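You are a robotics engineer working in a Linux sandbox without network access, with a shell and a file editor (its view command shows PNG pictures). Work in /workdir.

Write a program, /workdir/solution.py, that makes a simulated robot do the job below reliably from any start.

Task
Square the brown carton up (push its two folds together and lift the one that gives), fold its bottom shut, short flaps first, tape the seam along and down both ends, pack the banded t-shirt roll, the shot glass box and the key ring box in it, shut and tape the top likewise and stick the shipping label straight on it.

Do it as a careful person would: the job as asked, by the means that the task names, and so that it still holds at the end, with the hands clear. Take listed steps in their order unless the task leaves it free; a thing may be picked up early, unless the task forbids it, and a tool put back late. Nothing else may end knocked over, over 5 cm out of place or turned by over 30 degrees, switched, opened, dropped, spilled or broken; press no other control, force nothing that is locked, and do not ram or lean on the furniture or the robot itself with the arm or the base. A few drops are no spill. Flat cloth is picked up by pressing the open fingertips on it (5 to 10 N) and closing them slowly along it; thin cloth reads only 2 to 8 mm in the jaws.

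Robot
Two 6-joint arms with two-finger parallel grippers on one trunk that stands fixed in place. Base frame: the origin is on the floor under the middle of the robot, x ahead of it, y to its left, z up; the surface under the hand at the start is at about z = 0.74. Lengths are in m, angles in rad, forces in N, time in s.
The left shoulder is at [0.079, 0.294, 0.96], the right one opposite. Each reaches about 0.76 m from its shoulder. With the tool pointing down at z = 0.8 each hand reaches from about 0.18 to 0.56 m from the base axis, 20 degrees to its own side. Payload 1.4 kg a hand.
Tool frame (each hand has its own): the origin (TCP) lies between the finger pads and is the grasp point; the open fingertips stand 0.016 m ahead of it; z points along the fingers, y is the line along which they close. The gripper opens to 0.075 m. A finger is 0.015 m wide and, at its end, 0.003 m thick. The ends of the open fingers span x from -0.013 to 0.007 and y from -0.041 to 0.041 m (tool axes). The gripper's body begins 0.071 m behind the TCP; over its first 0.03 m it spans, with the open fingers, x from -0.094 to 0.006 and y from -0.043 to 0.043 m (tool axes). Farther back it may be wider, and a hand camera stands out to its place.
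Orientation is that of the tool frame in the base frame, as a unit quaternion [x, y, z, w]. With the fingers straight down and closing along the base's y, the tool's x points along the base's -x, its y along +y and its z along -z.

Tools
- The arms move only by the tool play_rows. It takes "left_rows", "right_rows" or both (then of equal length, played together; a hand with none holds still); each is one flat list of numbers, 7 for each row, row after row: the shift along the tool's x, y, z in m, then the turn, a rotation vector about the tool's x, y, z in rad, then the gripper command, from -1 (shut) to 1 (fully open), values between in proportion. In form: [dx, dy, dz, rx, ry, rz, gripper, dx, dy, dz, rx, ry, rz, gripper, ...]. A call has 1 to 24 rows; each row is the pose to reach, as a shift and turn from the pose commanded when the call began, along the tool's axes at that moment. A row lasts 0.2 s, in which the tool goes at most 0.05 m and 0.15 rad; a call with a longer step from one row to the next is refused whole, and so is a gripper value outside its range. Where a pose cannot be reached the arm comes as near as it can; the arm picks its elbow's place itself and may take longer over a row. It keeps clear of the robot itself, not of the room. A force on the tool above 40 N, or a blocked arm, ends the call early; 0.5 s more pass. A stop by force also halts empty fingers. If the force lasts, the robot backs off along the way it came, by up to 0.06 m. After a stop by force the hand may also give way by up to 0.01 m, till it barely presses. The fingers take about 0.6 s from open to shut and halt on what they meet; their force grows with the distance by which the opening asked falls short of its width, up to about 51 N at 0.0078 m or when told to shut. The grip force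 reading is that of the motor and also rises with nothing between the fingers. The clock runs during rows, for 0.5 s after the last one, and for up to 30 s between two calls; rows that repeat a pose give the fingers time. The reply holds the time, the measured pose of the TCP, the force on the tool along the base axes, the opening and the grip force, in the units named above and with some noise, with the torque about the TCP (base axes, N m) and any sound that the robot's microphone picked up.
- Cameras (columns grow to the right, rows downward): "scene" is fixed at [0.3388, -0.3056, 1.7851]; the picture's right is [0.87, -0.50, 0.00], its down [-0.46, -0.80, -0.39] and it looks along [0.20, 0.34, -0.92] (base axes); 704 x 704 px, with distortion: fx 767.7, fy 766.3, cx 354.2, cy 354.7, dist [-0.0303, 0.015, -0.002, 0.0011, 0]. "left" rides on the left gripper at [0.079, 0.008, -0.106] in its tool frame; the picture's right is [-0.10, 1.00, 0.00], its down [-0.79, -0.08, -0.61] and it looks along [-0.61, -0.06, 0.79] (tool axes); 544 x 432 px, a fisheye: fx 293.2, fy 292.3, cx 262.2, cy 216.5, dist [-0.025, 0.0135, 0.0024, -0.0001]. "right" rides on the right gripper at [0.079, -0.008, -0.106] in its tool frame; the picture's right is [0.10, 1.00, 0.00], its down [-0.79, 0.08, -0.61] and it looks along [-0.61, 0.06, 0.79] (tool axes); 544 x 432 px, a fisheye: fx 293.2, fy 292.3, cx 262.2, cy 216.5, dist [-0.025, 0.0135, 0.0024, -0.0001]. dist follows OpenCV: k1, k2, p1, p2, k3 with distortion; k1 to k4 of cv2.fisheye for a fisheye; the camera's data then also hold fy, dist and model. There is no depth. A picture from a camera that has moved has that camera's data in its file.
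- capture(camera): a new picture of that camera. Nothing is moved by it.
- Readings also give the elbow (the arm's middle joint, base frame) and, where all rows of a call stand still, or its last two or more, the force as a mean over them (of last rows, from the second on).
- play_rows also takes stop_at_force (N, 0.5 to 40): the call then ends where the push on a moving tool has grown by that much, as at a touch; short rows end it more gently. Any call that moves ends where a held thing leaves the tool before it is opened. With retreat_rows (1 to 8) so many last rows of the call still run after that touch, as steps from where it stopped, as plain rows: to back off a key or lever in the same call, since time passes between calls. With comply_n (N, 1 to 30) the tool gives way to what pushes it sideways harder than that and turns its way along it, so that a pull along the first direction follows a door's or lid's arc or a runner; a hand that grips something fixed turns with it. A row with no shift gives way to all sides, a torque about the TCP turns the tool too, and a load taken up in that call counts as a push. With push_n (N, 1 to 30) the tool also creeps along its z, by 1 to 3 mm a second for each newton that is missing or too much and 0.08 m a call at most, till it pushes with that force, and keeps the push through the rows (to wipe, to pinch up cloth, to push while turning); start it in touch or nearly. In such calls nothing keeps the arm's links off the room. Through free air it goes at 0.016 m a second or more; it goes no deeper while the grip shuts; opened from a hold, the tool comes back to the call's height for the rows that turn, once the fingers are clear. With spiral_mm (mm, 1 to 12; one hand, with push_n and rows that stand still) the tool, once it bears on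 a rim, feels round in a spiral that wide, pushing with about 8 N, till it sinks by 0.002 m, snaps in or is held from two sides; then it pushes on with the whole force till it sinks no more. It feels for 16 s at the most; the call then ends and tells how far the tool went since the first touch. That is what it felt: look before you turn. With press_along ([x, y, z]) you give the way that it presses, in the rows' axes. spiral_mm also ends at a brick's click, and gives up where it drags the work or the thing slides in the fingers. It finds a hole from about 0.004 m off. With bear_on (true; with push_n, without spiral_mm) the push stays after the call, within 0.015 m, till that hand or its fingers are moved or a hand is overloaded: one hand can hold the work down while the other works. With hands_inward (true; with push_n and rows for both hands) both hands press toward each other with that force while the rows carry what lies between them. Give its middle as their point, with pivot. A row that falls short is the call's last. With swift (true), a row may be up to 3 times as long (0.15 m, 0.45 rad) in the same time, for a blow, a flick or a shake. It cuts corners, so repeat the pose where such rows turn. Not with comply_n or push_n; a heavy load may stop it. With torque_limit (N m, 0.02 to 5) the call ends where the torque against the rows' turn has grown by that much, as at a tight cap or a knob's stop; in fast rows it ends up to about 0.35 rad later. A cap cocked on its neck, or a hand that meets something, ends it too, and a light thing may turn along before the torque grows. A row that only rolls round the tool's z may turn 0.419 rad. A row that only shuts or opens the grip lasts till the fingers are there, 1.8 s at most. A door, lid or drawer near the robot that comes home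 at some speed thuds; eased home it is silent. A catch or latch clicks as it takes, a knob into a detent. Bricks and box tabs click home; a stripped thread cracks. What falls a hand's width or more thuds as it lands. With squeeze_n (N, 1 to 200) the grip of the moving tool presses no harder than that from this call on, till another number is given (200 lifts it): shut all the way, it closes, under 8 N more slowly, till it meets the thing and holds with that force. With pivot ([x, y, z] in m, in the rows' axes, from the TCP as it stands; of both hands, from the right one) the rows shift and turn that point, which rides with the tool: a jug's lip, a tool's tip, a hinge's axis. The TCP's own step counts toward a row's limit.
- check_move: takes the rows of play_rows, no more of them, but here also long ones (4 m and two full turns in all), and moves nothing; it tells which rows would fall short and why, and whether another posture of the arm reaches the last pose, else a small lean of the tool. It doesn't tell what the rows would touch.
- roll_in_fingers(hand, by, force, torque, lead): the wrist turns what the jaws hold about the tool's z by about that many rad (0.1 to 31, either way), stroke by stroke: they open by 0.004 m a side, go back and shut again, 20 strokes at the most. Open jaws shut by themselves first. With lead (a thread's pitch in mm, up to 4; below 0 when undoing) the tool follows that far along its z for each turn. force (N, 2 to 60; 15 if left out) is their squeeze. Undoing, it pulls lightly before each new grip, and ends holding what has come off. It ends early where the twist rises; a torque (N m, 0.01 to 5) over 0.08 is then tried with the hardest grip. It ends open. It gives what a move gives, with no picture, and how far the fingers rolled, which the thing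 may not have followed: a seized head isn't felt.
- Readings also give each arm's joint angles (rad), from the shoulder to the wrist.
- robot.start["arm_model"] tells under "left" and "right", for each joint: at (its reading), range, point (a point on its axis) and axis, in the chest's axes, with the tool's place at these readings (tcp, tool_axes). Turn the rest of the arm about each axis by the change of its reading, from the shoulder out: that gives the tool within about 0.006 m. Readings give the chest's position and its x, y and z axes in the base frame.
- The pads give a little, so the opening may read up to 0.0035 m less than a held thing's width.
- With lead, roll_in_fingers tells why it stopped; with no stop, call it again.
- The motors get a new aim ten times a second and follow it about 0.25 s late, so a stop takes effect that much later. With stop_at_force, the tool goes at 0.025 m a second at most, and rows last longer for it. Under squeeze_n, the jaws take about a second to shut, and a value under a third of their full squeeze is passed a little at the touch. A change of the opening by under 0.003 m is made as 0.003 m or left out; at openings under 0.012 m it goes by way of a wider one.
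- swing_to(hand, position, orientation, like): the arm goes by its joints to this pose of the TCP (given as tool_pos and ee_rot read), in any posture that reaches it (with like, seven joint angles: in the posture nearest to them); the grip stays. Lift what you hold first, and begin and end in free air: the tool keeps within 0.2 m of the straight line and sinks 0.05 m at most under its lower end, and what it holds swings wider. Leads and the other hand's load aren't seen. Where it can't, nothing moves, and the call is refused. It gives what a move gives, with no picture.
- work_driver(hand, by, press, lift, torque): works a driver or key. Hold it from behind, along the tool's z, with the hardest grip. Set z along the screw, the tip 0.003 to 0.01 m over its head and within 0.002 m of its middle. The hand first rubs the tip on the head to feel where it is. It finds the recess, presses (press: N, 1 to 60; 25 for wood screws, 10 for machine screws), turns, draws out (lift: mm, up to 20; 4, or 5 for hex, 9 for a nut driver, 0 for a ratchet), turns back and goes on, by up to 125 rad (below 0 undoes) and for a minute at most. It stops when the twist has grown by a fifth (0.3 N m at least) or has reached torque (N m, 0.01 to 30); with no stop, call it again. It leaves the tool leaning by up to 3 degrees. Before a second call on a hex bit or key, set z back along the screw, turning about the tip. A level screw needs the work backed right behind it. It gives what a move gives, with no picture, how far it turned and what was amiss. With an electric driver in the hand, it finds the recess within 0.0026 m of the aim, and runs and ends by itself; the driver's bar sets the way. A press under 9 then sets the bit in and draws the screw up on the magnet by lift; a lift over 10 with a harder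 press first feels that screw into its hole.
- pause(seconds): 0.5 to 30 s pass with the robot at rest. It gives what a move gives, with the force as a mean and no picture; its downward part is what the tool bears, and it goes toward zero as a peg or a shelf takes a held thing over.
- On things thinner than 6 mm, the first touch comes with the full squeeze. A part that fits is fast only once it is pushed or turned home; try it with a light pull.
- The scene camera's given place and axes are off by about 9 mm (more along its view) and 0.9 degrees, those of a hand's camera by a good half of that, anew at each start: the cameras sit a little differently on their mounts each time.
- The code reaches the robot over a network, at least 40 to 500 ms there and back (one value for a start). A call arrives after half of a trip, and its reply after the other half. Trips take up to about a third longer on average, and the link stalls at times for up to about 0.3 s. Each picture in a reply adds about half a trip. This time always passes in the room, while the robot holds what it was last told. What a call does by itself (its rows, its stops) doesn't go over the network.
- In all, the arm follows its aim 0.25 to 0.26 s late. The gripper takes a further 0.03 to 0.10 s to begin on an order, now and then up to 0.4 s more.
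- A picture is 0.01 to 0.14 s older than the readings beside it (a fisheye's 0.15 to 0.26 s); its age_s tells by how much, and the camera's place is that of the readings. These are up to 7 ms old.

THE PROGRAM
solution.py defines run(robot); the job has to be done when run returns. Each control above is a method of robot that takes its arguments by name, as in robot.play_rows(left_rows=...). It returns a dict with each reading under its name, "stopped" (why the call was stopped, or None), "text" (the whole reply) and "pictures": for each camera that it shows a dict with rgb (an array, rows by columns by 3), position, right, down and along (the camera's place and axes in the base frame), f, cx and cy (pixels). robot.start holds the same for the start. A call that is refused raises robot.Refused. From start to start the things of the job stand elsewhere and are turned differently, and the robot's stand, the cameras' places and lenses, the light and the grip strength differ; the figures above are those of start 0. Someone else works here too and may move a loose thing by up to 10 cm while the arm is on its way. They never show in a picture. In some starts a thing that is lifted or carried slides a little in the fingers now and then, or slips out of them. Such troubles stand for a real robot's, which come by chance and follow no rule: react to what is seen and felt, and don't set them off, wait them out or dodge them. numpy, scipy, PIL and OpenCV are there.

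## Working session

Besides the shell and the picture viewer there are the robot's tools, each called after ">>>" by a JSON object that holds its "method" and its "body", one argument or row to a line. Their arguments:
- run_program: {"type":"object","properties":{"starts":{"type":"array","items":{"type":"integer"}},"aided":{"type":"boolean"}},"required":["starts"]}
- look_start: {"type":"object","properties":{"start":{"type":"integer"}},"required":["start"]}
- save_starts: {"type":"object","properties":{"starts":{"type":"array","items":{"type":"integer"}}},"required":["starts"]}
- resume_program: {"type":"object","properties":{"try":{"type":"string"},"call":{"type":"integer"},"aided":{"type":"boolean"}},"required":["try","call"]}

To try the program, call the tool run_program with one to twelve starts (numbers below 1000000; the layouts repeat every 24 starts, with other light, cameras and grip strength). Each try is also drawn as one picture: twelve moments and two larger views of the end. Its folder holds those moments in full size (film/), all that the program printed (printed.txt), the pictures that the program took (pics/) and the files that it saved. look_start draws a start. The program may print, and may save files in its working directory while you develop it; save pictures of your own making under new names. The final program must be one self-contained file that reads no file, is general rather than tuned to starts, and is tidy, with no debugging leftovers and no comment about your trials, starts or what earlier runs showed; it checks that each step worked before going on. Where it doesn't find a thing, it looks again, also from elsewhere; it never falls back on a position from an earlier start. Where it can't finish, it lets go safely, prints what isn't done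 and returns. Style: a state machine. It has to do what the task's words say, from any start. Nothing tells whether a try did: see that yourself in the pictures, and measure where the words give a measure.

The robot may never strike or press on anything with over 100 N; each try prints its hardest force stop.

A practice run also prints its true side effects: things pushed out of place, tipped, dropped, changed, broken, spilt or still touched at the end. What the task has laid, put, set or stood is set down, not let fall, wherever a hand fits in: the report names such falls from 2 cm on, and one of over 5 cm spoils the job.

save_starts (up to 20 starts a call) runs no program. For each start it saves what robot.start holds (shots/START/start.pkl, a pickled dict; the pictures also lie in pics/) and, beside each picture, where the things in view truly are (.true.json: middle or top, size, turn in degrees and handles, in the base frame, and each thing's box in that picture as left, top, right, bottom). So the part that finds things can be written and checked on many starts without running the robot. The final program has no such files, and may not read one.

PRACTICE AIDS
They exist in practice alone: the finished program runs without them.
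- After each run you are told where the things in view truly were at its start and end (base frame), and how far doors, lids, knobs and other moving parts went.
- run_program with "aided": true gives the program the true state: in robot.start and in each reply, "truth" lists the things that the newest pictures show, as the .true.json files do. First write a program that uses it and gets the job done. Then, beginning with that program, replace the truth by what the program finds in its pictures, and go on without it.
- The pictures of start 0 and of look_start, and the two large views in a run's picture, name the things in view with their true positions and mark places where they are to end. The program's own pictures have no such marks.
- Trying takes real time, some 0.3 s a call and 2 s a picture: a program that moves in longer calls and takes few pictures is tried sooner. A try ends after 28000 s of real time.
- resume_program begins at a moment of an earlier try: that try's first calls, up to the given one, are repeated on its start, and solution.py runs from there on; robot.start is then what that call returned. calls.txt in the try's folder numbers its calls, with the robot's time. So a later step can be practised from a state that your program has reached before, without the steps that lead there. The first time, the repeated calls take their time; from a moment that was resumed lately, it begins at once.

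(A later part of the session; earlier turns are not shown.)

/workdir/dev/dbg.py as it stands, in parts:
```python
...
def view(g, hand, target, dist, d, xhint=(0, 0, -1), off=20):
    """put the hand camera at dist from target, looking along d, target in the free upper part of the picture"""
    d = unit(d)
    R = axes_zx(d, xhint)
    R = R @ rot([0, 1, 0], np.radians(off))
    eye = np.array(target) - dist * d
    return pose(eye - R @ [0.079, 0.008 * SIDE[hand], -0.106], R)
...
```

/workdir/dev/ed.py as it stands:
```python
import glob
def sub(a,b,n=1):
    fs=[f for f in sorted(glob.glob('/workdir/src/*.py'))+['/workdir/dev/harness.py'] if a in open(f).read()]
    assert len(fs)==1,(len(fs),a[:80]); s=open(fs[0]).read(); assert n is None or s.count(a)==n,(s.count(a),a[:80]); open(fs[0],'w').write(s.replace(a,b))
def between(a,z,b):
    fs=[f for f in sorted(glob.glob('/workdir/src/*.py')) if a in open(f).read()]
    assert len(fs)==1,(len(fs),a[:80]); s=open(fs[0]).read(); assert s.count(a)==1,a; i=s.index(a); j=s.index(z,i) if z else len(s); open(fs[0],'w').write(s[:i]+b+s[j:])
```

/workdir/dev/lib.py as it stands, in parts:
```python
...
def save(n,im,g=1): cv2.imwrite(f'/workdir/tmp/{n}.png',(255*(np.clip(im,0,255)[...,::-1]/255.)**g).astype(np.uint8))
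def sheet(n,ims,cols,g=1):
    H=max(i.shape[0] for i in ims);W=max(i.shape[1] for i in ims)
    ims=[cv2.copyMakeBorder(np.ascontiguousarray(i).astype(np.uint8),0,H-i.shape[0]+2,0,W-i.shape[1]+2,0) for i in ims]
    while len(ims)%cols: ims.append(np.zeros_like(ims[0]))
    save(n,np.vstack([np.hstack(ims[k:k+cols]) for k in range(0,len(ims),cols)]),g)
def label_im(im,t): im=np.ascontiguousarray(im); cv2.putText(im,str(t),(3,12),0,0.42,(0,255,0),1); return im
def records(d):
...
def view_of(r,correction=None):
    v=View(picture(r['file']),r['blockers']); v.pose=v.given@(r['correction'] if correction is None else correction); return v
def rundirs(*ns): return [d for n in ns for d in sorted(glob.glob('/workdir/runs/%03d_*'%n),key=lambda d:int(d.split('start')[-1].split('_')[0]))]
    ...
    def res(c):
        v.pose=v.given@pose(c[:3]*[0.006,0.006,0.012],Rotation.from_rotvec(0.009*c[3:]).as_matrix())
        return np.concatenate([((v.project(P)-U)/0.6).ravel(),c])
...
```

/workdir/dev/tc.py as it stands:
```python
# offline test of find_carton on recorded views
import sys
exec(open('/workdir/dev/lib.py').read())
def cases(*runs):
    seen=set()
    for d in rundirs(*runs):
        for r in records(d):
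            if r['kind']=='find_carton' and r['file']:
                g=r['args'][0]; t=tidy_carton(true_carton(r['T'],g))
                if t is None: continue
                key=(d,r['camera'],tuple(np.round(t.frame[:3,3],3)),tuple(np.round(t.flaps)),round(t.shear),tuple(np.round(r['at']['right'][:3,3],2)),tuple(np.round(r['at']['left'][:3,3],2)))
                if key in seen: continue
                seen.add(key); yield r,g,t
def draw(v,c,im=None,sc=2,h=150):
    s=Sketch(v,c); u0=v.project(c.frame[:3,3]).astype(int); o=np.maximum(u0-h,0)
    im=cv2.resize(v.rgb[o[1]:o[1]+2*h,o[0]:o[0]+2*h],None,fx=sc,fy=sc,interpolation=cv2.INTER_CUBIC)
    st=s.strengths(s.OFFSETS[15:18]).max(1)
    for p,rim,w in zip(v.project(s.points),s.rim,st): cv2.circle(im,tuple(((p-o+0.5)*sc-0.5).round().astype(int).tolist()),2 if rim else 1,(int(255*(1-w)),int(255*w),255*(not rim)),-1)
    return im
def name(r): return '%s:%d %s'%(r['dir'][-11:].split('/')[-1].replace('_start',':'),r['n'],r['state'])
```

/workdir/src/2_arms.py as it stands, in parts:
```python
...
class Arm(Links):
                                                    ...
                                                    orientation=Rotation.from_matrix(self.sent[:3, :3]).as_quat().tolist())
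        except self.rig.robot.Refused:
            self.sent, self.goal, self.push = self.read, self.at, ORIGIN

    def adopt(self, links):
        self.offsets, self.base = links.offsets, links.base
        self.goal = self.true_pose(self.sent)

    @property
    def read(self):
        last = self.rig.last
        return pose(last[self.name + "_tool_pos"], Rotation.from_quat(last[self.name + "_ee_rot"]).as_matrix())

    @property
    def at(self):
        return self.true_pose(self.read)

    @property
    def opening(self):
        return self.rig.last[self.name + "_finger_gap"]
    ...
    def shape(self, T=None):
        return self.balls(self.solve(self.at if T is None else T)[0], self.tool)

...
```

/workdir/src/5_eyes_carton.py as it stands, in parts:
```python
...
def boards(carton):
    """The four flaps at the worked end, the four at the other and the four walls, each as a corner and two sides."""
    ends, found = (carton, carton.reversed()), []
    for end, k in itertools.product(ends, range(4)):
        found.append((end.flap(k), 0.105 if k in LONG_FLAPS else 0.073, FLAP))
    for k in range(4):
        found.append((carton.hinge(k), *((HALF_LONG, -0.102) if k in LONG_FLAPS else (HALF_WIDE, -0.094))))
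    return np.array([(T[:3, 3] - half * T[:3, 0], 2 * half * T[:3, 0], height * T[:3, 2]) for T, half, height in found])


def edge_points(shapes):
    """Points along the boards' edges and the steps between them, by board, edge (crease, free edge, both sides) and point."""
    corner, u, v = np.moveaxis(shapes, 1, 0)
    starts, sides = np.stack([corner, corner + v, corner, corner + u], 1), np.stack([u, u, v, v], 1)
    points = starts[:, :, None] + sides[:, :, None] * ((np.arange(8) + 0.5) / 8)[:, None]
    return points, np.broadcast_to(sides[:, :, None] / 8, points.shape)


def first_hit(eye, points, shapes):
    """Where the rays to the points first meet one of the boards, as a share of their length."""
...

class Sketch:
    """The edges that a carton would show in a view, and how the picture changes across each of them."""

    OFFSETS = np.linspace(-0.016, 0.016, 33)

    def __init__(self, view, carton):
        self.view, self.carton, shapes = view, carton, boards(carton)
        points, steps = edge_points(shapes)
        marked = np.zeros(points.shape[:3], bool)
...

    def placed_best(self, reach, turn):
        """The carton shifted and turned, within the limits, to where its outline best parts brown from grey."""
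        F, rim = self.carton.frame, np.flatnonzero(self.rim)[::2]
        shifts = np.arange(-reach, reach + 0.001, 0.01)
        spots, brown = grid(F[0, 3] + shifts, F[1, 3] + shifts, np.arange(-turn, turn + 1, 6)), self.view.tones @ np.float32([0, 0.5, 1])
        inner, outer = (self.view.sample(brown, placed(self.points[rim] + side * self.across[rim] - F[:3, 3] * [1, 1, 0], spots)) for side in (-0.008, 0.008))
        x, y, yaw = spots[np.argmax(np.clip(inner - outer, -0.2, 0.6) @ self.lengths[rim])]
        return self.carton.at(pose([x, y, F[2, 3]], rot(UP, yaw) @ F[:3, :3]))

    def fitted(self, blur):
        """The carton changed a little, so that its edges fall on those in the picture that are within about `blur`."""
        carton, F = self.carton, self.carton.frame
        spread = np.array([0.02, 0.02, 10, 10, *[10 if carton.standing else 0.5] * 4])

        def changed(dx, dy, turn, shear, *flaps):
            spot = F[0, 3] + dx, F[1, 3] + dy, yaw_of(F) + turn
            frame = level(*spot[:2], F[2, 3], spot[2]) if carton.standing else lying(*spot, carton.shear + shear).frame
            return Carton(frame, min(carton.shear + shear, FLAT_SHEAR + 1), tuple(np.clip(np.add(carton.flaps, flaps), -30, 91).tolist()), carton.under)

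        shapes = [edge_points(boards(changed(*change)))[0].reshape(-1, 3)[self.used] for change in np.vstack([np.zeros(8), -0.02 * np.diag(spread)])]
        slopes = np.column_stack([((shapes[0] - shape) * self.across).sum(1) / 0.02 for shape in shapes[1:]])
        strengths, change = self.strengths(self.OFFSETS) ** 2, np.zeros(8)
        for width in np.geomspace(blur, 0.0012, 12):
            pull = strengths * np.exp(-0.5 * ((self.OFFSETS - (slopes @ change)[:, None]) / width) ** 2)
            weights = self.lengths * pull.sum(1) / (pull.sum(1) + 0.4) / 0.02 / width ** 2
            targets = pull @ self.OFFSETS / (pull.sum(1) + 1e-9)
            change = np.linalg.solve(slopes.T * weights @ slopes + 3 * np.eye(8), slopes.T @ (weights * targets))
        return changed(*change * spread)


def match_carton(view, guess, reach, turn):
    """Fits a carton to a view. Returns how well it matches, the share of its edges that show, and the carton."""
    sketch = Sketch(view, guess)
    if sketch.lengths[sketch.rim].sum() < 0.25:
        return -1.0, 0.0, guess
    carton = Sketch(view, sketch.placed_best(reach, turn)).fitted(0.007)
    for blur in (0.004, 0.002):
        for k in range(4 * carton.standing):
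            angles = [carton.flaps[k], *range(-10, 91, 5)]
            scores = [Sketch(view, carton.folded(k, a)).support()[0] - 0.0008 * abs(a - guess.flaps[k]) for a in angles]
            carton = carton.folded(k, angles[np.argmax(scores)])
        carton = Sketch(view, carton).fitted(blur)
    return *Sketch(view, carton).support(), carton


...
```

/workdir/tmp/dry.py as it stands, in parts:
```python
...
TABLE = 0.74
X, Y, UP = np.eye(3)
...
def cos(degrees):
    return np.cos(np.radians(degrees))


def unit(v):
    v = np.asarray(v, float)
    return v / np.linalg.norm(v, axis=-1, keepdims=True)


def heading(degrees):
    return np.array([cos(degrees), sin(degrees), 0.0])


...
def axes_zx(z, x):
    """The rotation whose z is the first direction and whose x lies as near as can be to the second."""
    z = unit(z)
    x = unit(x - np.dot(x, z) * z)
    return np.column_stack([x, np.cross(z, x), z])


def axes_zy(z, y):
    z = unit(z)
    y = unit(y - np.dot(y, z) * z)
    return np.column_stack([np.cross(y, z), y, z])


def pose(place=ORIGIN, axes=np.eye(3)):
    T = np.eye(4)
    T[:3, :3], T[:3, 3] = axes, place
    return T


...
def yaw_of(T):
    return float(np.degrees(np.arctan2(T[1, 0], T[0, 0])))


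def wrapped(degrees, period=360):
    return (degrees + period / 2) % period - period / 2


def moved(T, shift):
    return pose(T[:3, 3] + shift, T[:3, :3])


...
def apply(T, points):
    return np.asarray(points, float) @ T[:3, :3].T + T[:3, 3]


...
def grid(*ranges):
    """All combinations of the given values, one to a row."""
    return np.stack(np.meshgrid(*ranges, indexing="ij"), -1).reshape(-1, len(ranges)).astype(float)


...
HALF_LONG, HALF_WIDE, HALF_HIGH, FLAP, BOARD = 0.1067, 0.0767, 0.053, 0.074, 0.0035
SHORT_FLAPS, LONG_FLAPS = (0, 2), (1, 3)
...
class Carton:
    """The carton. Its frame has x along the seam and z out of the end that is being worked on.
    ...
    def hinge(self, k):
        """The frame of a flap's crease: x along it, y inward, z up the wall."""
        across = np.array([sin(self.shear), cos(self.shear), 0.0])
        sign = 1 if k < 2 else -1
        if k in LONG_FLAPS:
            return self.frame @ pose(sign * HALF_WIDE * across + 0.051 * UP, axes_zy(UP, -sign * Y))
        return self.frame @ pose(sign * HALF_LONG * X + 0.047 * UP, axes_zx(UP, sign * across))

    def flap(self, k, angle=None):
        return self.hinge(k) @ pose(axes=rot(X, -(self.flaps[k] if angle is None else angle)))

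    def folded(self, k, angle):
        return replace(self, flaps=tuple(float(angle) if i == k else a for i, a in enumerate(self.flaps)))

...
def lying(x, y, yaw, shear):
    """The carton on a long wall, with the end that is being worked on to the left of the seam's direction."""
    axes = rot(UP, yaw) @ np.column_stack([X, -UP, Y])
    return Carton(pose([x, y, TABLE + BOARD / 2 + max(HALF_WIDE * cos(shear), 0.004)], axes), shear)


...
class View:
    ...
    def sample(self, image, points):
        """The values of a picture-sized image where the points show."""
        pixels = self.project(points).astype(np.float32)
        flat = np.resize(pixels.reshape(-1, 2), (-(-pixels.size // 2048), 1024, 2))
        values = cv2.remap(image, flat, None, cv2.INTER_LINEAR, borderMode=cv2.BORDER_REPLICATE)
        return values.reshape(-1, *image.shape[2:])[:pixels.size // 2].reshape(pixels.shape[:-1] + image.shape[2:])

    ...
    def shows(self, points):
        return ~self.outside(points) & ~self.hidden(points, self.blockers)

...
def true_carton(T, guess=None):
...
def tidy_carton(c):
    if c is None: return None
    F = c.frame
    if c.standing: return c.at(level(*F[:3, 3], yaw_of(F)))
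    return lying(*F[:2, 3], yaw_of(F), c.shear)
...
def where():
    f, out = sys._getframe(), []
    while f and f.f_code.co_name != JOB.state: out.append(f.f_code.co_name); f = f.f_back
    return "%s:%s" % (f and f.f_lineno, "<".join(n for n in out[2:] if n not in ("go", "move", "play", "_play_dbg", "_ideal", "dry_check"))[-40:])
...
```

View /workdir/tmp/a.png

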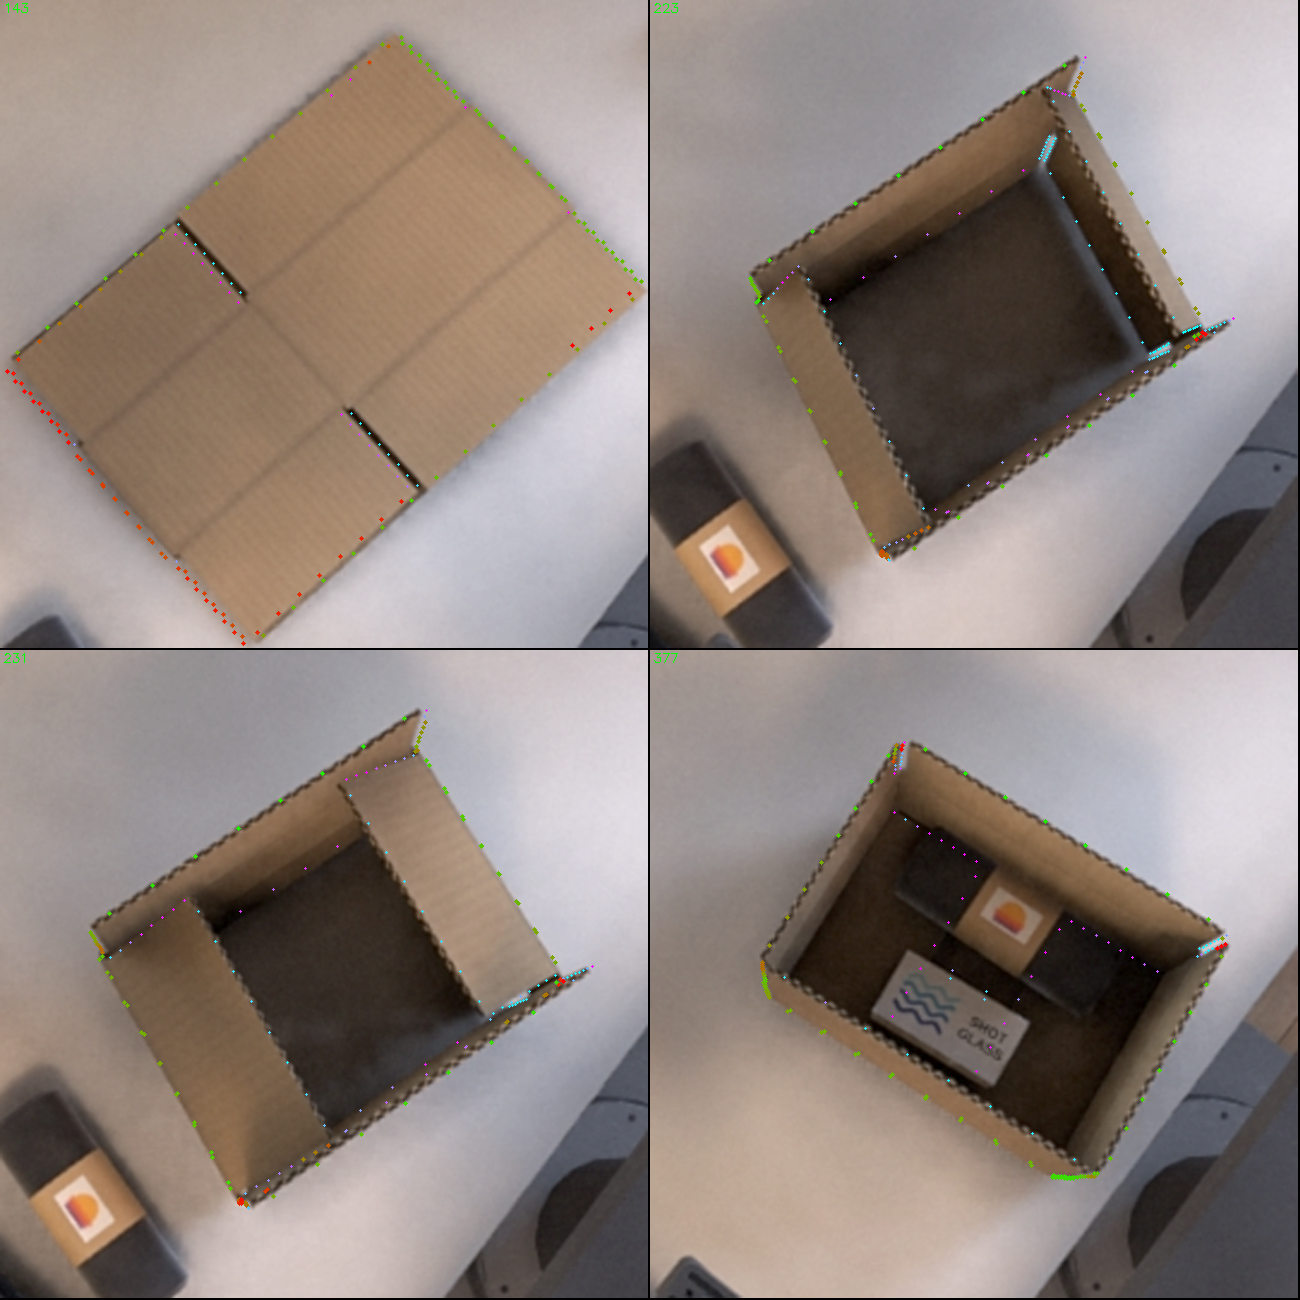

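```bash
cd /workdir && cat > tmp/e.py <<'E'
exec(open('dev/ed.py').read())
sub('''        if k in LONG_FLAPS:
            return self.frame @ pose(sign * HALF_WIDE * across + 0.051 * UP, axes_zy(UP, -sign * Y))
        return self.frame @ pose(sign * HALF_LONG * X + 0.047 * UP, axes_zx(UP, sign * across))
''','''        if k in LONG_FLAPS:
            inside, axes = sign * (HALF_WIDE - BOARD / 2) * across + 0.051 * UP, axes_zy(UP, -sign * Y)
        else:
            inside, axes = sign * (HALF_LONG - BOARD / 2) * X + 0.047 * UP, axes_zx(UP, sign * across)
        return self.frame @ pose(inside - BOARD / 2 * axes[:, 1], axes)
''')
sub("TABLE + BOARD / 2 + max(HALF_WIDE * cos(shear), 0.004)]","TABLE + BOARD + (HALF_WIDE - BOARD / 2) * cos(shear)]")
sub("*((HALF_LONG, -0.102) if k in LONG_FLAPS else (HALF_WIDE, -0.094))","*((0.105, -0.102) if k in LONG_FLAPS else (0.075, -0.094))")
between('class Sketch:','    def placed_best','''def seam_taped(view, carton):
    """The share of the seam, as far as it is in sight, that shows amber between the two long flaps."""
    points = apply(carton.frame, grid(np.linspace(-0.098, 0.098, 25), (-0.045, -0.01, 0.01, 0.045), [HALF_HIGH])).reshape(-1, 4, 3)
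    brown, shown = view.sample(view.brown, points), view.shows(points).all(1)
    return float(np.mean((brown[:, 1:3].min(1) - brown[:, ::3].max(1) > 0.25)[shown])) if shown.sum() > 8 else 0.0


class Sketch:
    """The edges that a carton would show in a view, and how the picture changes across each of them."""

    OFFSETS = np.linspace(-0.016, 0.016, 33)

    def __init__(self, view, carton):
        self.view, self.carton, shapes = view, carton, boards(carton)
        points, steps = edge_points(shapes)
        marked, cut = np.zeros((2, *points.shape[:3]), bool)
        marked[:4 if carton.standing else 8, 1:], cut[:8, 1] = True, True
        normals, lengthwise = (np.repeat(unit(v), 32, 0) for v in (np.cross(shapes[:, 1], shapes[:, 2]), shapes[:, 2]))
        points, steps = points.reshape(-1, 3), steps.reshape(-1, 3)
        if carton.standing:
            shapes = np.vstack([shapes, [(shapes[6, 0] * [1, 1, 0] + TABLE * UP, shapes[6, 1], shapes[4, 0] + shapes[4, 1] - shapes[6, 0])]])
        rays = unit(points - view.eye)
        across = np.cross(steps, rays) + 1e-9
        free = [np.isinf(first_hit(view.eye, points + side * 0.004 * unit(across), shapes)) for side in (1, -1)]
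        in_front = (1 - first_hit(view.eye, points, shapes)) * np.linalg.norm(points - view.eye, axis=1) < 0.003
        self.used = used = np.flatnonzero(in_front & (marked.ravel() | free[0] | free[1]) & view.shows(points))
        self.rim, self.cut = (free[0] != free[1])[used], (cut.ravel() & ((lengthwise * rays).sum(1) < -0.5))[used]
        self.across, self.steps = unit(across[used]) * np.where(free[0][used], 1, -1)[:, None], steps[used]
        thickness = (self.rim & ~self.cut) * BOARD / 2 * np.abs((self.across * normals[used]).sum(1))
        self.points, lengths = points[used] + self.across * thickness[:, None], np.linalg.norm(across[used], axis=1)
        # Edges that fall on the same line in the picture share its worth.
        gaps = (rays[used] - rays[used, None]) * np.linalg.norm(self.points - view.eye, axis=1)[:, None, None]
        aside = (gaps * self.across[:, None]).sum(-1)
        lengthways = np.sqrt(np.maximum((gaps ** 2).sum(-1) - aside ** 2, 0))
        overlap = np.clip((lengths + lengths[:, None]) / 2 - lengthways, 0, np.minimum(lengths, lengths[:, None]))
        self.lengths = lengths ** 2 / (overlap * np.clip(2 - np.abs(aside) / 0.003, 0, 1) * (self.across @ self.across.T) ** 2).sum(1)

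    def strengths(self, offsets):
        """For each point and offset across its edge, how clear an edge shows there, from 0 to 1. The outline parts brown
        from grey, a cut edge shows its dark flutes, and any other edge is a step in brightness."""
        def tones_at(shift):
            points = self.points[:, None] + (offsets + shift)[:, None] * self.across[:, None]
            return np.moveaxis(self.view.sample(self.view.tones, points + np.linspace(-0.4, 0.4, 6)[:, None, None, None] * self.steps[:, None]).mean(0), -1, 0)

        (light_in, red_in, yellow_in), (light_out, red_out, yellow_out) = tones_at(-0.0015), tones_at(0.0015)
        fall, step = yellow_in - yellow_out + (red_in - red_out) / 2, np.abs(light_in - light_out)
        beside = np.array([tones_at(-0.0035)[0], tones_at(0.0035)[0]])
        flutes = 0.75 * beside.min(0) + 0.25 * beside.max(0) - tones_at(0)[0]
        strength = np.maximum(np.where(self.rim[:, None], fall / 0.22, step / 0.2), 0)
        strength = np.where(self.cut[:, None], np.maximum(0.4 * strength, flutes / 0.12), strength)
        return strength ** 2 / (1 + strength ** 2)

    def support(self):
        """The length of the edges that the picture bears out, less a cost for all of them, and their share of the whole."""
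        if self.lengths.sum() < 0.3:
            return -1.0, 0.0
        borne = self.strengths(np.array([-0.0015, 0, 0.0015])).max(1) @ self.lengths
        return borne - 0.4 * self.lengths.sum(), borne / self.lengths.sum()

''')
sub("np.arange(-turn, turn + 1, 6)), self.view.tones @ np.float32([0, 0.5, 1])","np.arange(-turn, turn + 1, 6)), self.view.brown")
sub('''0.7)

    @property
    def eye''','''0.7)
        self.brown = self.tones @ np.float32([0, 0.5, 1])

    @property
    def eye''')
sub('''        for k in range(4 * carton.standing):
            angles = [carton.flaps[k], *range(-10, 91, 5)]
''','''        taped = min(guess.flaps) > 75 and seam_taped(view, carton) > 0.5
        carton = replace(carton, flaps=(90.0,) * 4) if taped else carton
        for k in range(4 * (carton.standing and not taped)):
            angles = [carton.flaps[k], *range(-9, 91, 3)]
''')
E
python3 tmp/e.py
cat > dev/tcar.py <<'E'
# all recorded carton views through the first stage of find_carton -> tmp/res.pkl
exec(open('/workdir/dev/tc.py').read())
from multiprocessing import Pool
runs=[int(a) for a in sys.argv[2:]]; every=int(sys.argv[1])
C=list(cases(*runs))[::every]
def one(i):
    r,g,t=C[i]; v=view_of(r); t0=time.time()
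    likely=[g] if g.standing else [lying(*g.frame[:2,3],yaw_of(g.frame),s) for s in (88,76,62,47,32,17,2,-13)]
    m=max((match_carton(v,s,0.04,18) for s in likely),key=lambda m:m[0])
    return m[0],m[1],(m[2].frame,m[2].shear,m[2].flaps,m[2].under),time.time()-t0
with Pool(2) as p: R=p.map(one,range(len(C)))
rows={}; bad=[]
bias={d:np.median([(c[0]-t.frame)[:2,3] for (r,g,t),(_,_,c,_) in zip(C,R) if r['dir']==d and r['camera']=='scene'],0) for d in {c[0]['dir'] for c in C}}
print({d[-11:]:(1000*b).round(1) for d,b in bias.items()})
for (r,g,t),(s,sh,c,dt) in zip(C,R):
    c=Carton(*c); e=1000*((c.frame-t.frame)[:2,3]-bias[r['dir']]); fl=np.subtract(c.flaps,t.flaps)
    if min(t.flaps[1],t.flaps[3])>80: fl[[0,2]]=0
    row=[*e,wrapped(yaw_of(c.frame)-yaw_of(t.frame),180),c.shear-t.shear,np.abs(fl).max(),sh,dt]
    rows.setdefault((r['state'],r['done'],r['camera']=='scene'),[]).append(row)
    if np.hypot(*e)>4.5 or abs(row[2])>1.6 or abs(row[3])>5 or row[4]>9 or sh<0.55: bad.append((r,c)); print('  BAD',name(r),r['camera'],'%.2f'%sh,e.round(1),round(row[2],1),'shear %.0f/%.0f'%(c.shear,t.shear),np.round(c.flaps),np.round(t.flaps)) if len(bad)<22 else 0
for k,a in rows.items(): a=np.array(a); print(k,len(a),'mean',a[:,:4].mean(0).round(1),'sd',a[:,:4].std(0).round(1),'flap',np.percentile(a[:,4],[50,100]).round(),'share',np.percentile(a[:,5],[0,50]).round(2),'%.1fs'%a[:,6].mean())
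print(len(bad),'bad of',len(C))
if bad: sheet('a',[label_im(draw(view_of(r),c,sc=1.25,h=135),name(r)) for r,c in bad[::max(1,len(bad)//8)][:8]],4,0.8)
E
export OMP_NUM_THREADS=1 OPENBLAS_NUM_THREADS=1; time python3 dev/tcar.py 2 82 84
```

```text
{'/082_start0': array([-2., -2.]), '/082_start4': array([-3.4,  0.7]), '/084_start5': array([-1. , -0.5]), '084_start12': array([-2.1,  2.1]), '/082_start1': array([-0.8, -0.6]), '/084_start8': array([-3.3, -0.2]), '/084_start3': array([-1.3,  0.3]), '/084_start0': array([-1.9, -1.9]), '/084_start7': array([-1.6, -0.6]), '/082_start6': array([-3.5,  0.9]), '/082_start8': array([-3.2, -0.1]), '/082_start2': array([-3.4,  0.2])}
  BAD 082:0:106 place_flat scene 0.48 [ 2.8 37.5] 0.3 shear 29/88 [ 0.  0.  0. -0.] [0. 0. 0. 0.]
  BAD 082:1:135 place_flat scene 0.80 [-1.7 -4.6] -0.2 shear 16/20 [ 0.  0.  0. -0.] [0. 0. 0. 0.]
  BAD 082:1:195 fold_short scene 0.76 [0.3 0.1] 0.2 shear 4/3 [66. -1. 51. -3.] [48. -2. 49. -2.]
  BAD 082:2:94 place_flat scene 0.77 [-0.1  0.4] -0.2 shear 83/88 [0. 0. 0. 0.] [0. 0. 0. 0.]
  BAD 082:2:164 fold_short scene 0.71 [-1.  1.] -0.1 shear 8/8 [44.  1. -0. -5.] [22. -1. -0. -1.]
  BAD 082:4:176 fold_short scene 0.71 [-3.2  1.3] -0.2 shear 5/6 [24.  8. 66. -4.] [23. -1. 22. -1.]
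  BAD 082:6:117 place_flat scene 0.82 [-0.1 -0.7] -0.2 shear 83/88 [0. 0. 0. 0.] [0. 0. 0. 0.]
  BAD 082:8:192 latch scene 0.70 [0.3 0.1] 0.1 shear 2/3 [91. 43. 77. -1.] [88. 40. 86.  0.]
  BAD 082:8:262 tape scene 0.01 [-240.4 -113.3] 47.2 shear 1/1 [90. 90. 90. 88.] [90. 89. 90. 88.]
  BAD 084:0:124 square_up scene 0.44 [ 1.6 36.8] 0.4 shear 29/88 [ 0.  0.  0. -0.] [0. 0. 0. 0.]
  BAD 084:3:120 place_flat scene 0.80 [-1.5  1.6] 0.0 shear 83/88 [0. 0. 0. 0.] [0. 0. 0. 0.]
  BAD 084:3:155 stand_up scene 0.76 [ 3.8 -3.6] 0.1 shear 9/10 [-3. -4.  1. 10.] [ 0.  0. -0. -2.]
  BAD 084:3:178 fold_short scene 0.73 [ 3.3 -2.3] 0.0 shear 6/6 [39. -4.  0.  8.] [22. -2. -0. -1.]
  BAD 084:3:443 tape scene 0.54 [-0.1  0.2] 0.0 shear 1/1 [90. 85. 90. 84.] [90. 90. 90. 90.]
  BAD 084:5:179 fold_short scene 0.76 [1.4 1.7] -0.0 shear 7/7 [73. -0. 25. -3.] [22. -1. 22. -2.]
  BAD 084:5:380 tape scene 0.53 [-0.1 -1. ] -0.1 shear 0/0 [90. 86. 90. 86.] [90. 90. 90. 90.]
  BAD 084:5:446 fold_short scene 0.76 [-2.7  0.9] 0.1 shear 0/-0 [47.  9.  3. -2.] [22.  0.  0.  1.]
  BAD 084:5:495 shut_long scene 0.78 [-0.6 -0.2] -0.2 shear -1/-0 [88. 45. 78.  1.] [86. 44. 87. -0.]
  BAD 084:7:249 shut_long scene 0.72 [ 1.3 -0.7] -0.4 shear 2/3 [90. 43. 69.  3.] [88. 42. 83. -1.]
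  BAD 084:8:230 shut_long scene 0.70 [ 1.9 -0.8] 0.1 shear 0/0 [86. 30. 76. 35.] [88. 30. 85. 33.]
  BAD 084:8:290 tape scene 0.49 [1.5 0.1] 0.2 shear 1/1 [90. 87. 90. 85.] [90. 90. 90. 89.]
('place_flat', 0, True) 12 mean [-0.8  3.1 -0.2 -8.5] sd [ 1.3 10.5  0.2 15.3] flap [0. 0.] share [0.48 0.78] 0.6s
('square_up', 0, True) 8 mean [ 0.4  5.   0.  -7.7] sd [ 0.7 12.1  0.3 19.6] flap [0. 0.] share [0.44 0.72] 0.6s
('close', 1, True) 16 mean [-0.  -0.3 -0.   0.1] sd [0.8 0.5 0.2 0.4] flap [4. 7.] share [0.59 0.74] 1.6s
('fold_short', 1, True) 17 mean [-0.5  0.4 -0.   0.1] sd [2.  1.2 0.3 0.5] flap [ 7. 51.] share [0.66 0.73] 1.9s
('latch', 1, True) 7 mean [ 0.4  0.2  0.1 -0.1] sd [0.4 0.6 0.3 0.4] flap [5. 9.] share [0.69 0.77] 1.9s
('shut_long', 1, True) 30 mean [ 0.2 -0.2 -0.1  0.4] sd [1.  0.5 0.2 1.1] flap [ 4. 14.] share [0.57 0.73] 1.3s
('stand_up', 0, True) 5 mean [ 0.5 -0.7  0.1  0.2] sd [2.3 1.8 0.1 0.2] flap [ 4. 12.] share [0.72 0.76] 1.9s
('tape', 1, True) 5 mean [-47.7 -22.9   9.5   0.3] sd [96.4 45.2 18.8  0.3] flap [5. 7.] share [0.01 0.53] 0.4s
('pack', 2, True) 9 mean [-0.1 -0.2 -0.  -0.1] sd [1.3 0.5 0.3 0.2] flap [4. 7.] share [0.7  0.76] 1.6s
('fold_short', 3, True) 9 mean [-0.9  0.1  0.   0. ] sd [1.2 0.6 0.2 0.3] flap [ 4. 24.] share [0.7  0.76] 1.7s
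('shut_long', 3, True) 12 mean [-0.1  0.1  0.   0.5] sd [0.7 0.3 0.2 1. ] flap [4. 9.] share [0.49 0.71] 1.2s
('label', 5, True) 1 mean [-0.9 -1.   0.3  0. ] sd [0. 0. 0. 0.] flap [2. 2.] share [0.56 0.56] 0.1s
('place_flat', 0, False) 5 mean [-0.8  1.8 -0.   0.1] sd [0.6 1.4 0.1 0.2] flap [0. 0.] share [0.77 0.8 ] 0.5s
('close', 3, True) 2 mean [ 1.  -0.2  0.   0.1] sd [0.4 0.  0.1 0.3] flap [2. 3.] share [0.48 0.63] 0.7s
('turn_over', 2, True) 1 mean [ 1.7  0.1 -0.3 -0.4] sd [0. 0. 0. 0.] flap [2. 2.] share [0.72 0.72] 1.4s
('latch', 3, True) 1 mean [1.  0.7 0.3 2. ] sd [0. 0. 0. 0.] flap [4. 4.] share [0.76 0.76] 1.4s
('tape', 3, True) 1 mean [-0.2 -0.2 -0.1  0.3] sd [0. 0. 0. 0.] flap [5. 5.] share [0.55 0.55] 0.1s
26 bad of 141
real	1m35.883s
user	3m3.320s
sys	0m0.712s
```

View /workdir/tmp/a.png

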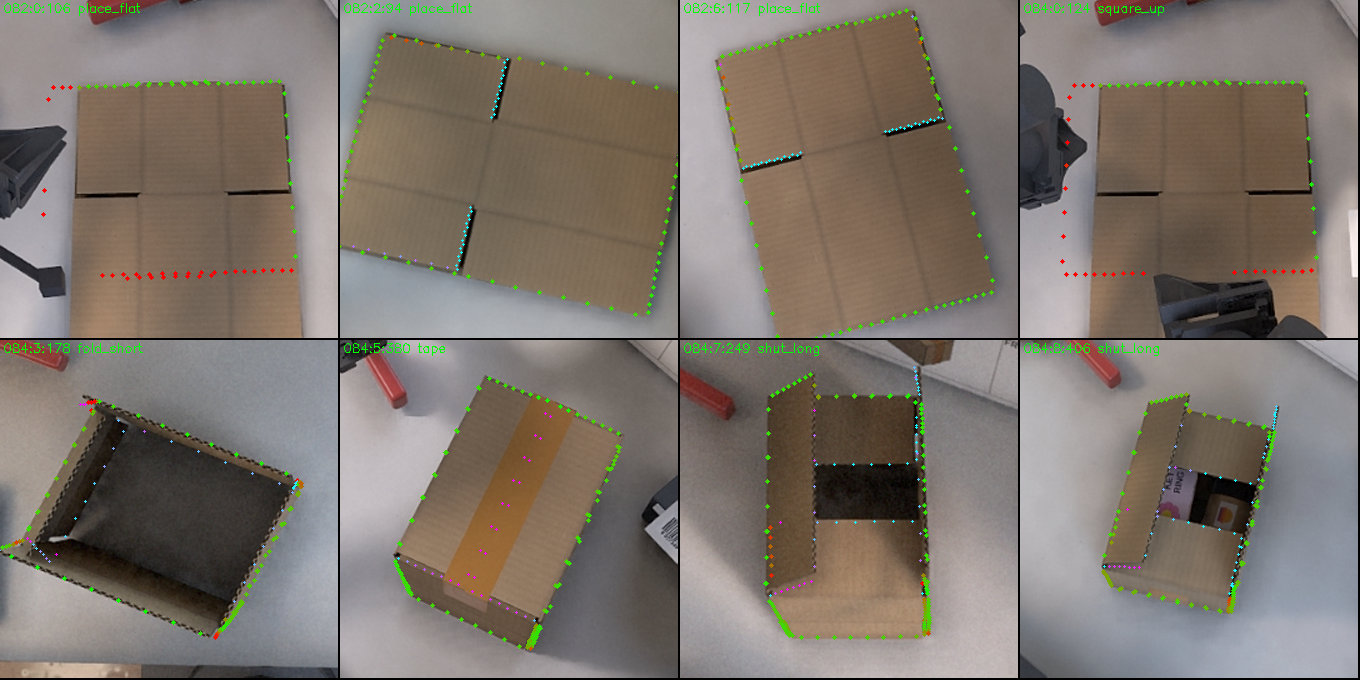

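```bash
cd /workdir && cat > tmp/e.py <<'E'
exec(open('dev/ed.py').read())
sub('''        marked, cut = np.zeros((2, *points.shape[:3]), bool)
        marked[:4 if carton.standing else 8, 1:], cut[:8, 1] = True, True
''','''        marked, cut, faint = np.zeros((3, *points.shape[:3]), bool)
        marked[:8, 1:], cut[:8, 1] = True, True
        faint[:8, 2:], faint[4:8], faint[:4, 1] = True, carton.standing, np.array(carton.flaps)[:, None] > 89
''')
sub('''        self.across, self.steps = unit(across[used])''','''        self.needed = self.rim | ~faint.ravel()[used]
        self.across, self.steps = unit(across[used])''')
between('''        """The length of the edges that the picture bears out''','    def placed_best','''        """The length of the edges that the picture bears out, less a cost for those that should show and do not, and the
        share of these that do."""
        needed = self.lengths * self.needed
        if needed.sum() < 0.3:
            return -1.0, 0.0
        clear = self.strengths(np.array([-0.0015, 0, 0.0015])).max(1)
        return np.where(self.needed, clear - 0.4, np.maximum(clear - 0.4, 0)) @ self.lengths, clear @ needed / needed.sum()

''')
sub("spread = np.array([0.02, 0.02, 10, 10, *[10 if carton.standing else 0.5] * 4])","spread = np.array([0.02, 0.02, 10, 0.5 if carton.shear > 85 else 10, *[5 if carton.standing and min(carton.flaps) < 90 else 0.3] * 4])")
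between('''        for k in range(4 * (carton.standing and not taped))''','''        carton = Sketch(view, carton).fitted(blur)''','''        for k in LONG_FLAPS + SHORT_FLAPS if carton.standing and not taped else ():
            covered = k in SHORT_FLAPS and max(carton.flaps[i] for i in LONG_FLAPS) > 20
            angles = [87] if covered else [carton.flaps[k], *range(-9, 91, 3)]
            scores = [Sketch(view, carton.folded(k, a)).support()[0] + 0.03 * np.exp(-((a - guess.flaps[k]) / 20) ** 2) for a in angles]
            carton = carton.folded(k, angles[np.argmax(scores)])
''')
E
python3 tmp/e.py; grep -h "find_thing\|find_flat" runs/084_*/log.txt | grep scene | sed 's/.*off//' | awk '{gsub(/[\[\]]/," "); x+=$1; y+=$2; n++} END {print x/n, y/n, n}'
export OMP_NUM_THREADS=1 OPENBLAS_NUM_THREADS=1; time python3 dev/tcar.py 1 82 84 | cut -c1-170
```

```text
-2.30072 0.498551 138
{'/082_start6': array([-3.2,  0.9]), '/084_start5': array([-1.7, -0.2]), '/082_start8': array([-4.1, -0.5]), '/084_start3': array([-2.2,  0.3]), '084_start12': array([-2.
  BAD 082:0:106 place_flat scene 0.48 [ 2.9 37.6] 0.3 shear 29/88 [ 0.  0.  0. -0.] [0. 0. 0. 0.]
  BAD 082:0:240 shut_long scene 0.00 [-0.2  5. ] -1.0 shear 0/0 [90. 90. 90. 90.] [90. 90. 90. 89.]
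  BAD 082:1:247 shut_long scene 0.00 [-3.4 -1.8] -0.0 shear 4/0 [87. 89. 87. 90.] [90. 90. 90. 88.]
  BAD 082:2:94 place_flat scene 0.76 [-0.9  1.2] -0.2 shear 83/88 [0. 0. 0. 0.] [0. 0. 0. 0.]
  BAD 082:2:164 fold_short scene 0.69 [-0.3  0.4] -0.1 shear 8/8 [32. -1.  0. -3.] [22. -1. -0. -1.]
  BAD 082:4:234 shut_long scene 0.75 [ 0.3 -0. ] 0.3 shear 1/0 [87. 80. 87. 90.] [90. 90. 90. 90.]
  BAD 082:4:410 shut_long scene 0.76 [0.6 0.7] 0.2 shear 1/-0 [87. 58. 87. 89.] [90. 90. 90. 90.]
  BAD 082:6:117 place_flat scene 0.81 [-0.4 -0.7] -0.2 shear 83/88 [0. 0. 0. 0.] [0. 0. 0. 0.]
  BAD 082:6:266 close scene 0.81 [ 0.3 -0.1] 0.1 shear 0/0 [87. 54. 87. 54.] [87. 90. 87. 52.]
  BAD 082:8:262 tape scene 0.01 [-239.3 -113. ] 47.2 shear 1/1 [87. 90. 87. 90.] [90. 89. 90. 88.]
  BAD 084:0:124 square_up scene 0.43 [25.4 51.6] 0.4 shear 84/88 [-0.  0.  0.  0.] [0. 0. 0. 0.]
  BAD 084:3:112 place_flat scene 0.79 [-1.   1.2] -0.1 shear 83/88 [0. 0. 0. 0.] [0. 0. 0. 0.]
  BAD 084:3:120 place_flat scene 0.79 [-0.6  1.6] 0.0 shear 83/88 [0. 0. 0. 0.] [0. 0. 0. 0.]
  BAD 084:3:144 square_up scene 0.83 [-0.7 -7.7] 0.1 shear 2/8 [ 0.  0.  0. -0.] [0. 0. 0. 0.]
  BAD 084:3:155 stand_up scene 0.77 [ 3.5 -3. ] 0.1 shear 9/10 [-3. -2.  0.  9.] [ 0.  0. -0. -2.]
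  BAD 084:5:270 close scene 0.68 [ 0.6 -1.2] 0.2 shear 1/0 [87. 89. 87. 80.] [90. 90. 90. 90.]
  BAD 084:5:274 shut_long scene 0.67 [ 0.9 -0.8] 0.1 shear 2/0 [86. 89. 87. 79.] [90. 90. 90. 90.]
  BAD 084:5:316 close scene 0.68 [ 0.6 -0.8] 0.0 shear 1/0 [87. 89. 87. 80.] [90. 90. 90. 90.]
  BAD 084:5:320 shut_long scene 0.68 [ 0.8 -0.8] -0.1 shear 2/0 [86. 89. 87. 79.] [90. 90. 90. 90.]
  BAD 084:5:446 fold_short scene 0.76 [-1.7  0.6] 0.1 shear 0/-0 [47.  3.  3. -2.] [22.  0.  0.  1.]
  BAD 084:5:455 fold_short scene 0.66 [1.5 0.3] 0.1 shear 0/-0 [86.  0. 26.  0.] [22.  0. 23.  1.]
('place_flat', 0, True) 24 mean [-1.2  1.7 -0.2 -5.4] sd [ 1.1  7.6  0.2 11.3] flap [0. 0.] share [0.48 0.78] 0.6s
('square_up', 0, True) 14 mean [ 1.9  3.   0.  -1.4] sd [ 6.6 13.7  0.2  1.9] flap [0. 0.] share [0.43 0.76] 0.6s
('stand_up', 0, True) 12 mean [ 0.2 -0.5  0.2  0.3] sd [1.3 0.9 0.1 0.4] flap [ 4. 11.] share [0.69 0.74] 2.3s
('close', 1, True) 29 mean [-0.1 -0.2  0.   0.3] sd [0.7 0.4 0.2 0.4] flap [ 3. 37.] share [0.6  0.75] 1.3s
('fold_short', 1, True) 37 mean [-0.8  0.2  0.2  0.3] sd [1.2 0.9 0.2 0.4] flap [ 4. 10.] share [0.67 0.74] 2.3s
('latch', 1, True) 12 mean [ 0.9  0.6  0.1 -0. ] sd [0.7 0.5 0.3 0.6] flap [3. 6.] share [0.74 0.79] 1.0s
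('shut_long', 1, True) 65 mean [ 0.1 -0.  -0.   0.5] sd [1.2 0.9 0.3 1.2] flap [ 3. 21.] share [0.   0.74] 0.7s
('place_flat', 0, False) 10 mean [-1.1  1.4 -0.1  0.1] sd [1.  1.3 0.1 0.2] flap [0. 0.] share [0.76 0.79] 0.5s
('tape', 1, True) 6 mean [-39.1 -19.    7.9   0.1] sd [89.6 42.  17.6  0.3] flap [0. 2.] share [0.01 0.82] 0.2s
('turn_over', 2, True) 5 mean [-0.3 -0.   0.1  0. ] sd [0.8 0.3 0.2 0.4] flap [4. 6.] share [0.71 0.76] 1.9s
('pack', 2, True) 15 mean [ 0.1 -0.3 -0.1 -0.2] sd [1.6 0.6 0.3 0.4] flap [5. 7.] share [0.7  0.76] 1.8s
('close', 3, True) 8 mean [ 1.3  0.   0.  -0. ] sd [2.1 0.5 0.2 0.4] flap [3. 6.] share [0.69 0.76] 1.1s
('fold_short', 3, True) 15 mean [-0.  -0.   0.   0.2] sd [1.3 0.6 0.3 0.4] flap [ 4. 64.] share [0.66 0.77] 2.0s
('latch', 3, True) 5 mean [0.5 0.  0.2 0.1] sd [0.7 0.7 0.2 1.1] flap [3. 4.] share [0.78 0.8 ] 0.9s
('shut_long', 3, True) 21 mean [0.1 0.2 0.1 0.6] sd [0.9 0.3 0.1 1. ] flap [ 2. 33.] share [0.54 0.71] 0.7s
('tape', 3, True) 2 mean [-0.7 -0.4  0.1  0.3] sd [0.5 0.4 0.2 0. ] flap [0. 0.] share [0.82 0.83] 0.1s
('label', 5, True) 2 mean [-0.8 -0.4  0.1  0.2] sd [0.7 0.4 0.2 0.1] flap [0. 0.] share [0.82 0.82] 0.1s
29 bad of 282
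real	2m53.193s
user	5m36.116s
sys	0m1.335s
```

```bash
cd /workdir && cat > dev/vc <<'E'
#!/usr/bin/env python3
# vc run:start:call ... -> find_carton on these views, drawn to tmp/a.png
exec(open('/workdir/dev/tc.py').read())
ims=[]
for a in sys.argv[1:]:
    run,st,n=map(int,a.split(':')); d=[x for x in rundirs(run) if x.endswith('start%d'%st)][0]
    r=[r for r in records(d) if r['kind']=='find_carton' and r['n']==n][0]; g=r['args'][0]; t=tidy_carton(true_carton(r['T'],g)); v=view_of(r)
    likely=[g] if g.standing else [lying(*g.frame[:2,3],yaw_of(g.frame),s) for s in (88,76,62,47,32,17,2,-13)]
    m=max((match_carton(v,s,0.04,18) for s in likely),key=lambda m:m[0])
    print(a,'%.2f %.2f'%m[:2],'guess',np.round(g.flaps),round(g.shear),'got',np.round(m[2].flaps),round(m[2].shear),*(['true',np.round(t.flaps),round(t.shear),np.round(Sketch(v,t.at(moved(t.frame,[-0.002,0,0]))).support(),2)] if t else []))
    ims.append(label_im(draw(v,m[2],sc=1.4,h=120),a))
sheet('a',ims,4,0.8)
E
chmod +x dev/vc; dev/vc 82:0:240 82:4:410 82:6:266 84:3:144 84:5:270 84:5:446 84:5:455 82:2:164
```

```text
82:0:240 -1.00 0.00 guess [90. 90. 90. 90.] 0 got [90. 90. 90. 90.] 0 true [90. 90. 90. 89.] 0 [-1.  0.]
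82:4:410 0.29 0.76 guess [90. 90. 90. 90.] 0 got [87. 58. 87. 89.] 1 true [90. 90. 90. 90.] 0 [0.34 0.79]
82:6:266 0.49 0.81 guess [90. 90. 90. 90.] 0 got [87. 54. 87. 54.] 0 true [87. 90. 87. 52.] 0 [0.31 0.69]
84:3:144 0.39 0.83 guess [0. 0. 0. 0.] 4 got [ 0.  0.  0. -0.] 2 true [0. 0. 0. 0.] 8 [0.37 0.81]
84:5:270 0.37 0.68 guess [90. 90. 90. 90.] 0 got [87. 89. 87. 80.] 1 true [90. 90. 90. 90.] 0 [0.45 0.78]
84:5:446 0.52 0.76 guess [25.  0.  0.  1.] 0 got [47.  3.  3. -2.] 0 true [22.  0.  0.  1.] 0 [0.45 0.74]
84:5:455 0.41 0.66 guess [22.  0. 25.  1.] 0 got [86.  0. 26.  0.] 0 true [22.  0. 23.  1.] 0 [0.43 0.73]
82:2:164 0.50 0.69 guess [25.  0. -0. -2.] 12 got [32. -1.  0. -3.] 8 true [22. -1. -0. -1.] 8 [0.47 0.66]
```

View /workdir/tmp/a.png

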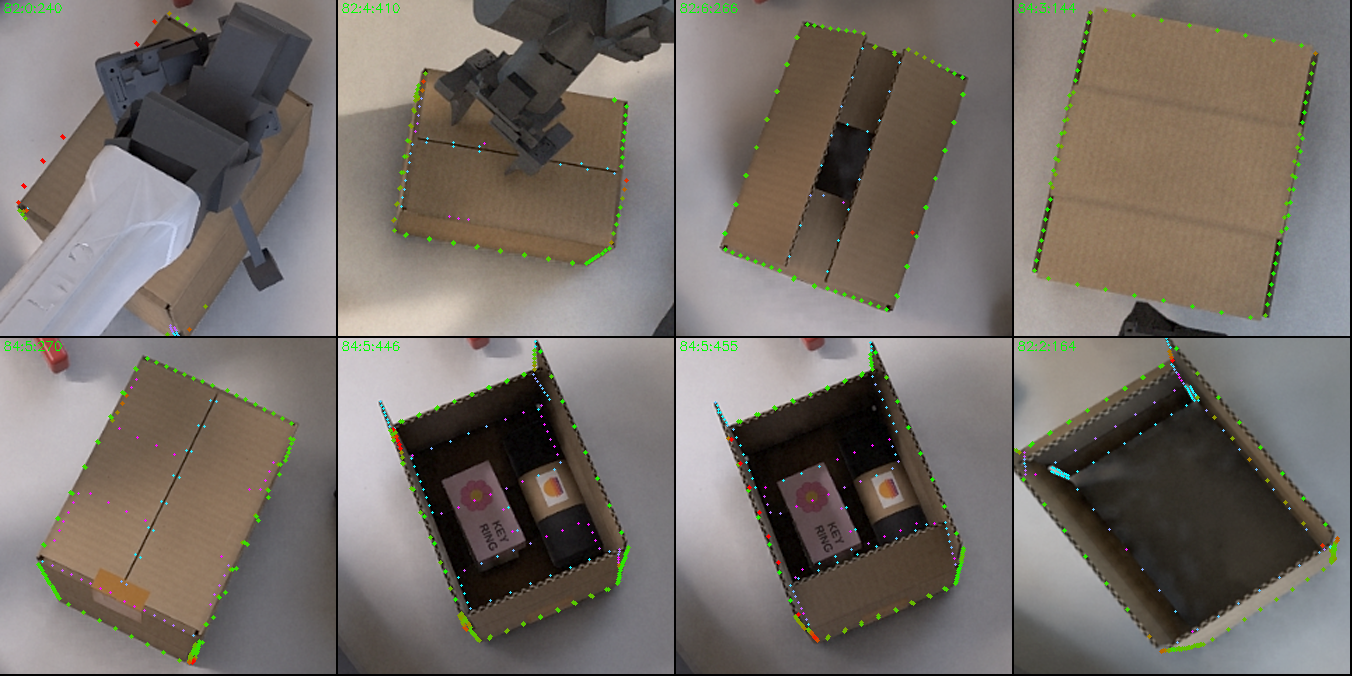

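```bash
cd /workdir && cat > tmp/t6.py <<'E'
exec(open('dev/tc.py').read())
F,O=[],[]
for r,g,t in list(cases(82,84)):
    if not t.standing or r['camera']!='scene': continue
    v=view_of(r); t=t.at(moved(t.frame,[-0.002,0,0])); sh=boards(t)
    ring=np.array([t.frame[:3,3]*[1,1,0]+TABLE*UP+0.22*heading(a) for a in range(0,360,10)]); ring=ring[v.shows(ring)]
    tb=v.sample(v.tones,ring); ref=np.array([np.percentile(tb[:,0],60),np.median(tb[:,1]/2+tb[:,2])])
    def feat(p):
        p=p[(first_hit(v.eye,p,sh)>0.998)&v.shows(p)]
        return np.column_stack([v.sample(v.tones,p)[:,0],v.sample(v.brown,p)])-ref if len(p)>3 else None
    for k in range(4):
        T=t.flap(k)
        if unit(v.eye-T[:3,3])@T[:3,1]<-0.15:
            f=feat(apply(T,grid(np.linspace(-0.06,0.06,7),[-0.002],[0.02,0.04,0.06])))
            if f is not None: F.append([*np.median(f,0),k,t.flaps[k]])
    if max(t.flaps)<60:
        f=feat(apply(t.frame,grid([-0.08,-0.06,-0.04,0.04,0.06,0.08],np.linspace(-0.05,0.05,5),[0.06])))
        if f is not None: O+=list(f[::3])
F,O=np.array(F),np.array(O)
im=np.full((500,600,3),255,np.uint8)
for A,c in ((O,(0,0,255)),(F,(255,0,0))):
    for a in A: cv2.circle(im,(int(500+200*a[0]),int(380-200*a[1])),2 if A is F else 1,c,-1)
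for x in np.arange(-2.5,0.6,0.5): cv2.putText(im,'%.1f'%x,(int(490+200*x),495),0,0.4,(0,0,0))
for y in np.arange(-0.5,2,0.5): cv2.putText(im,'%.1f'%y,(0,int(384-200*y)),0,0.4,(0,0,0))
save('a',im)
E
python3 tmp/t6.py
```

```text
(no output)
```

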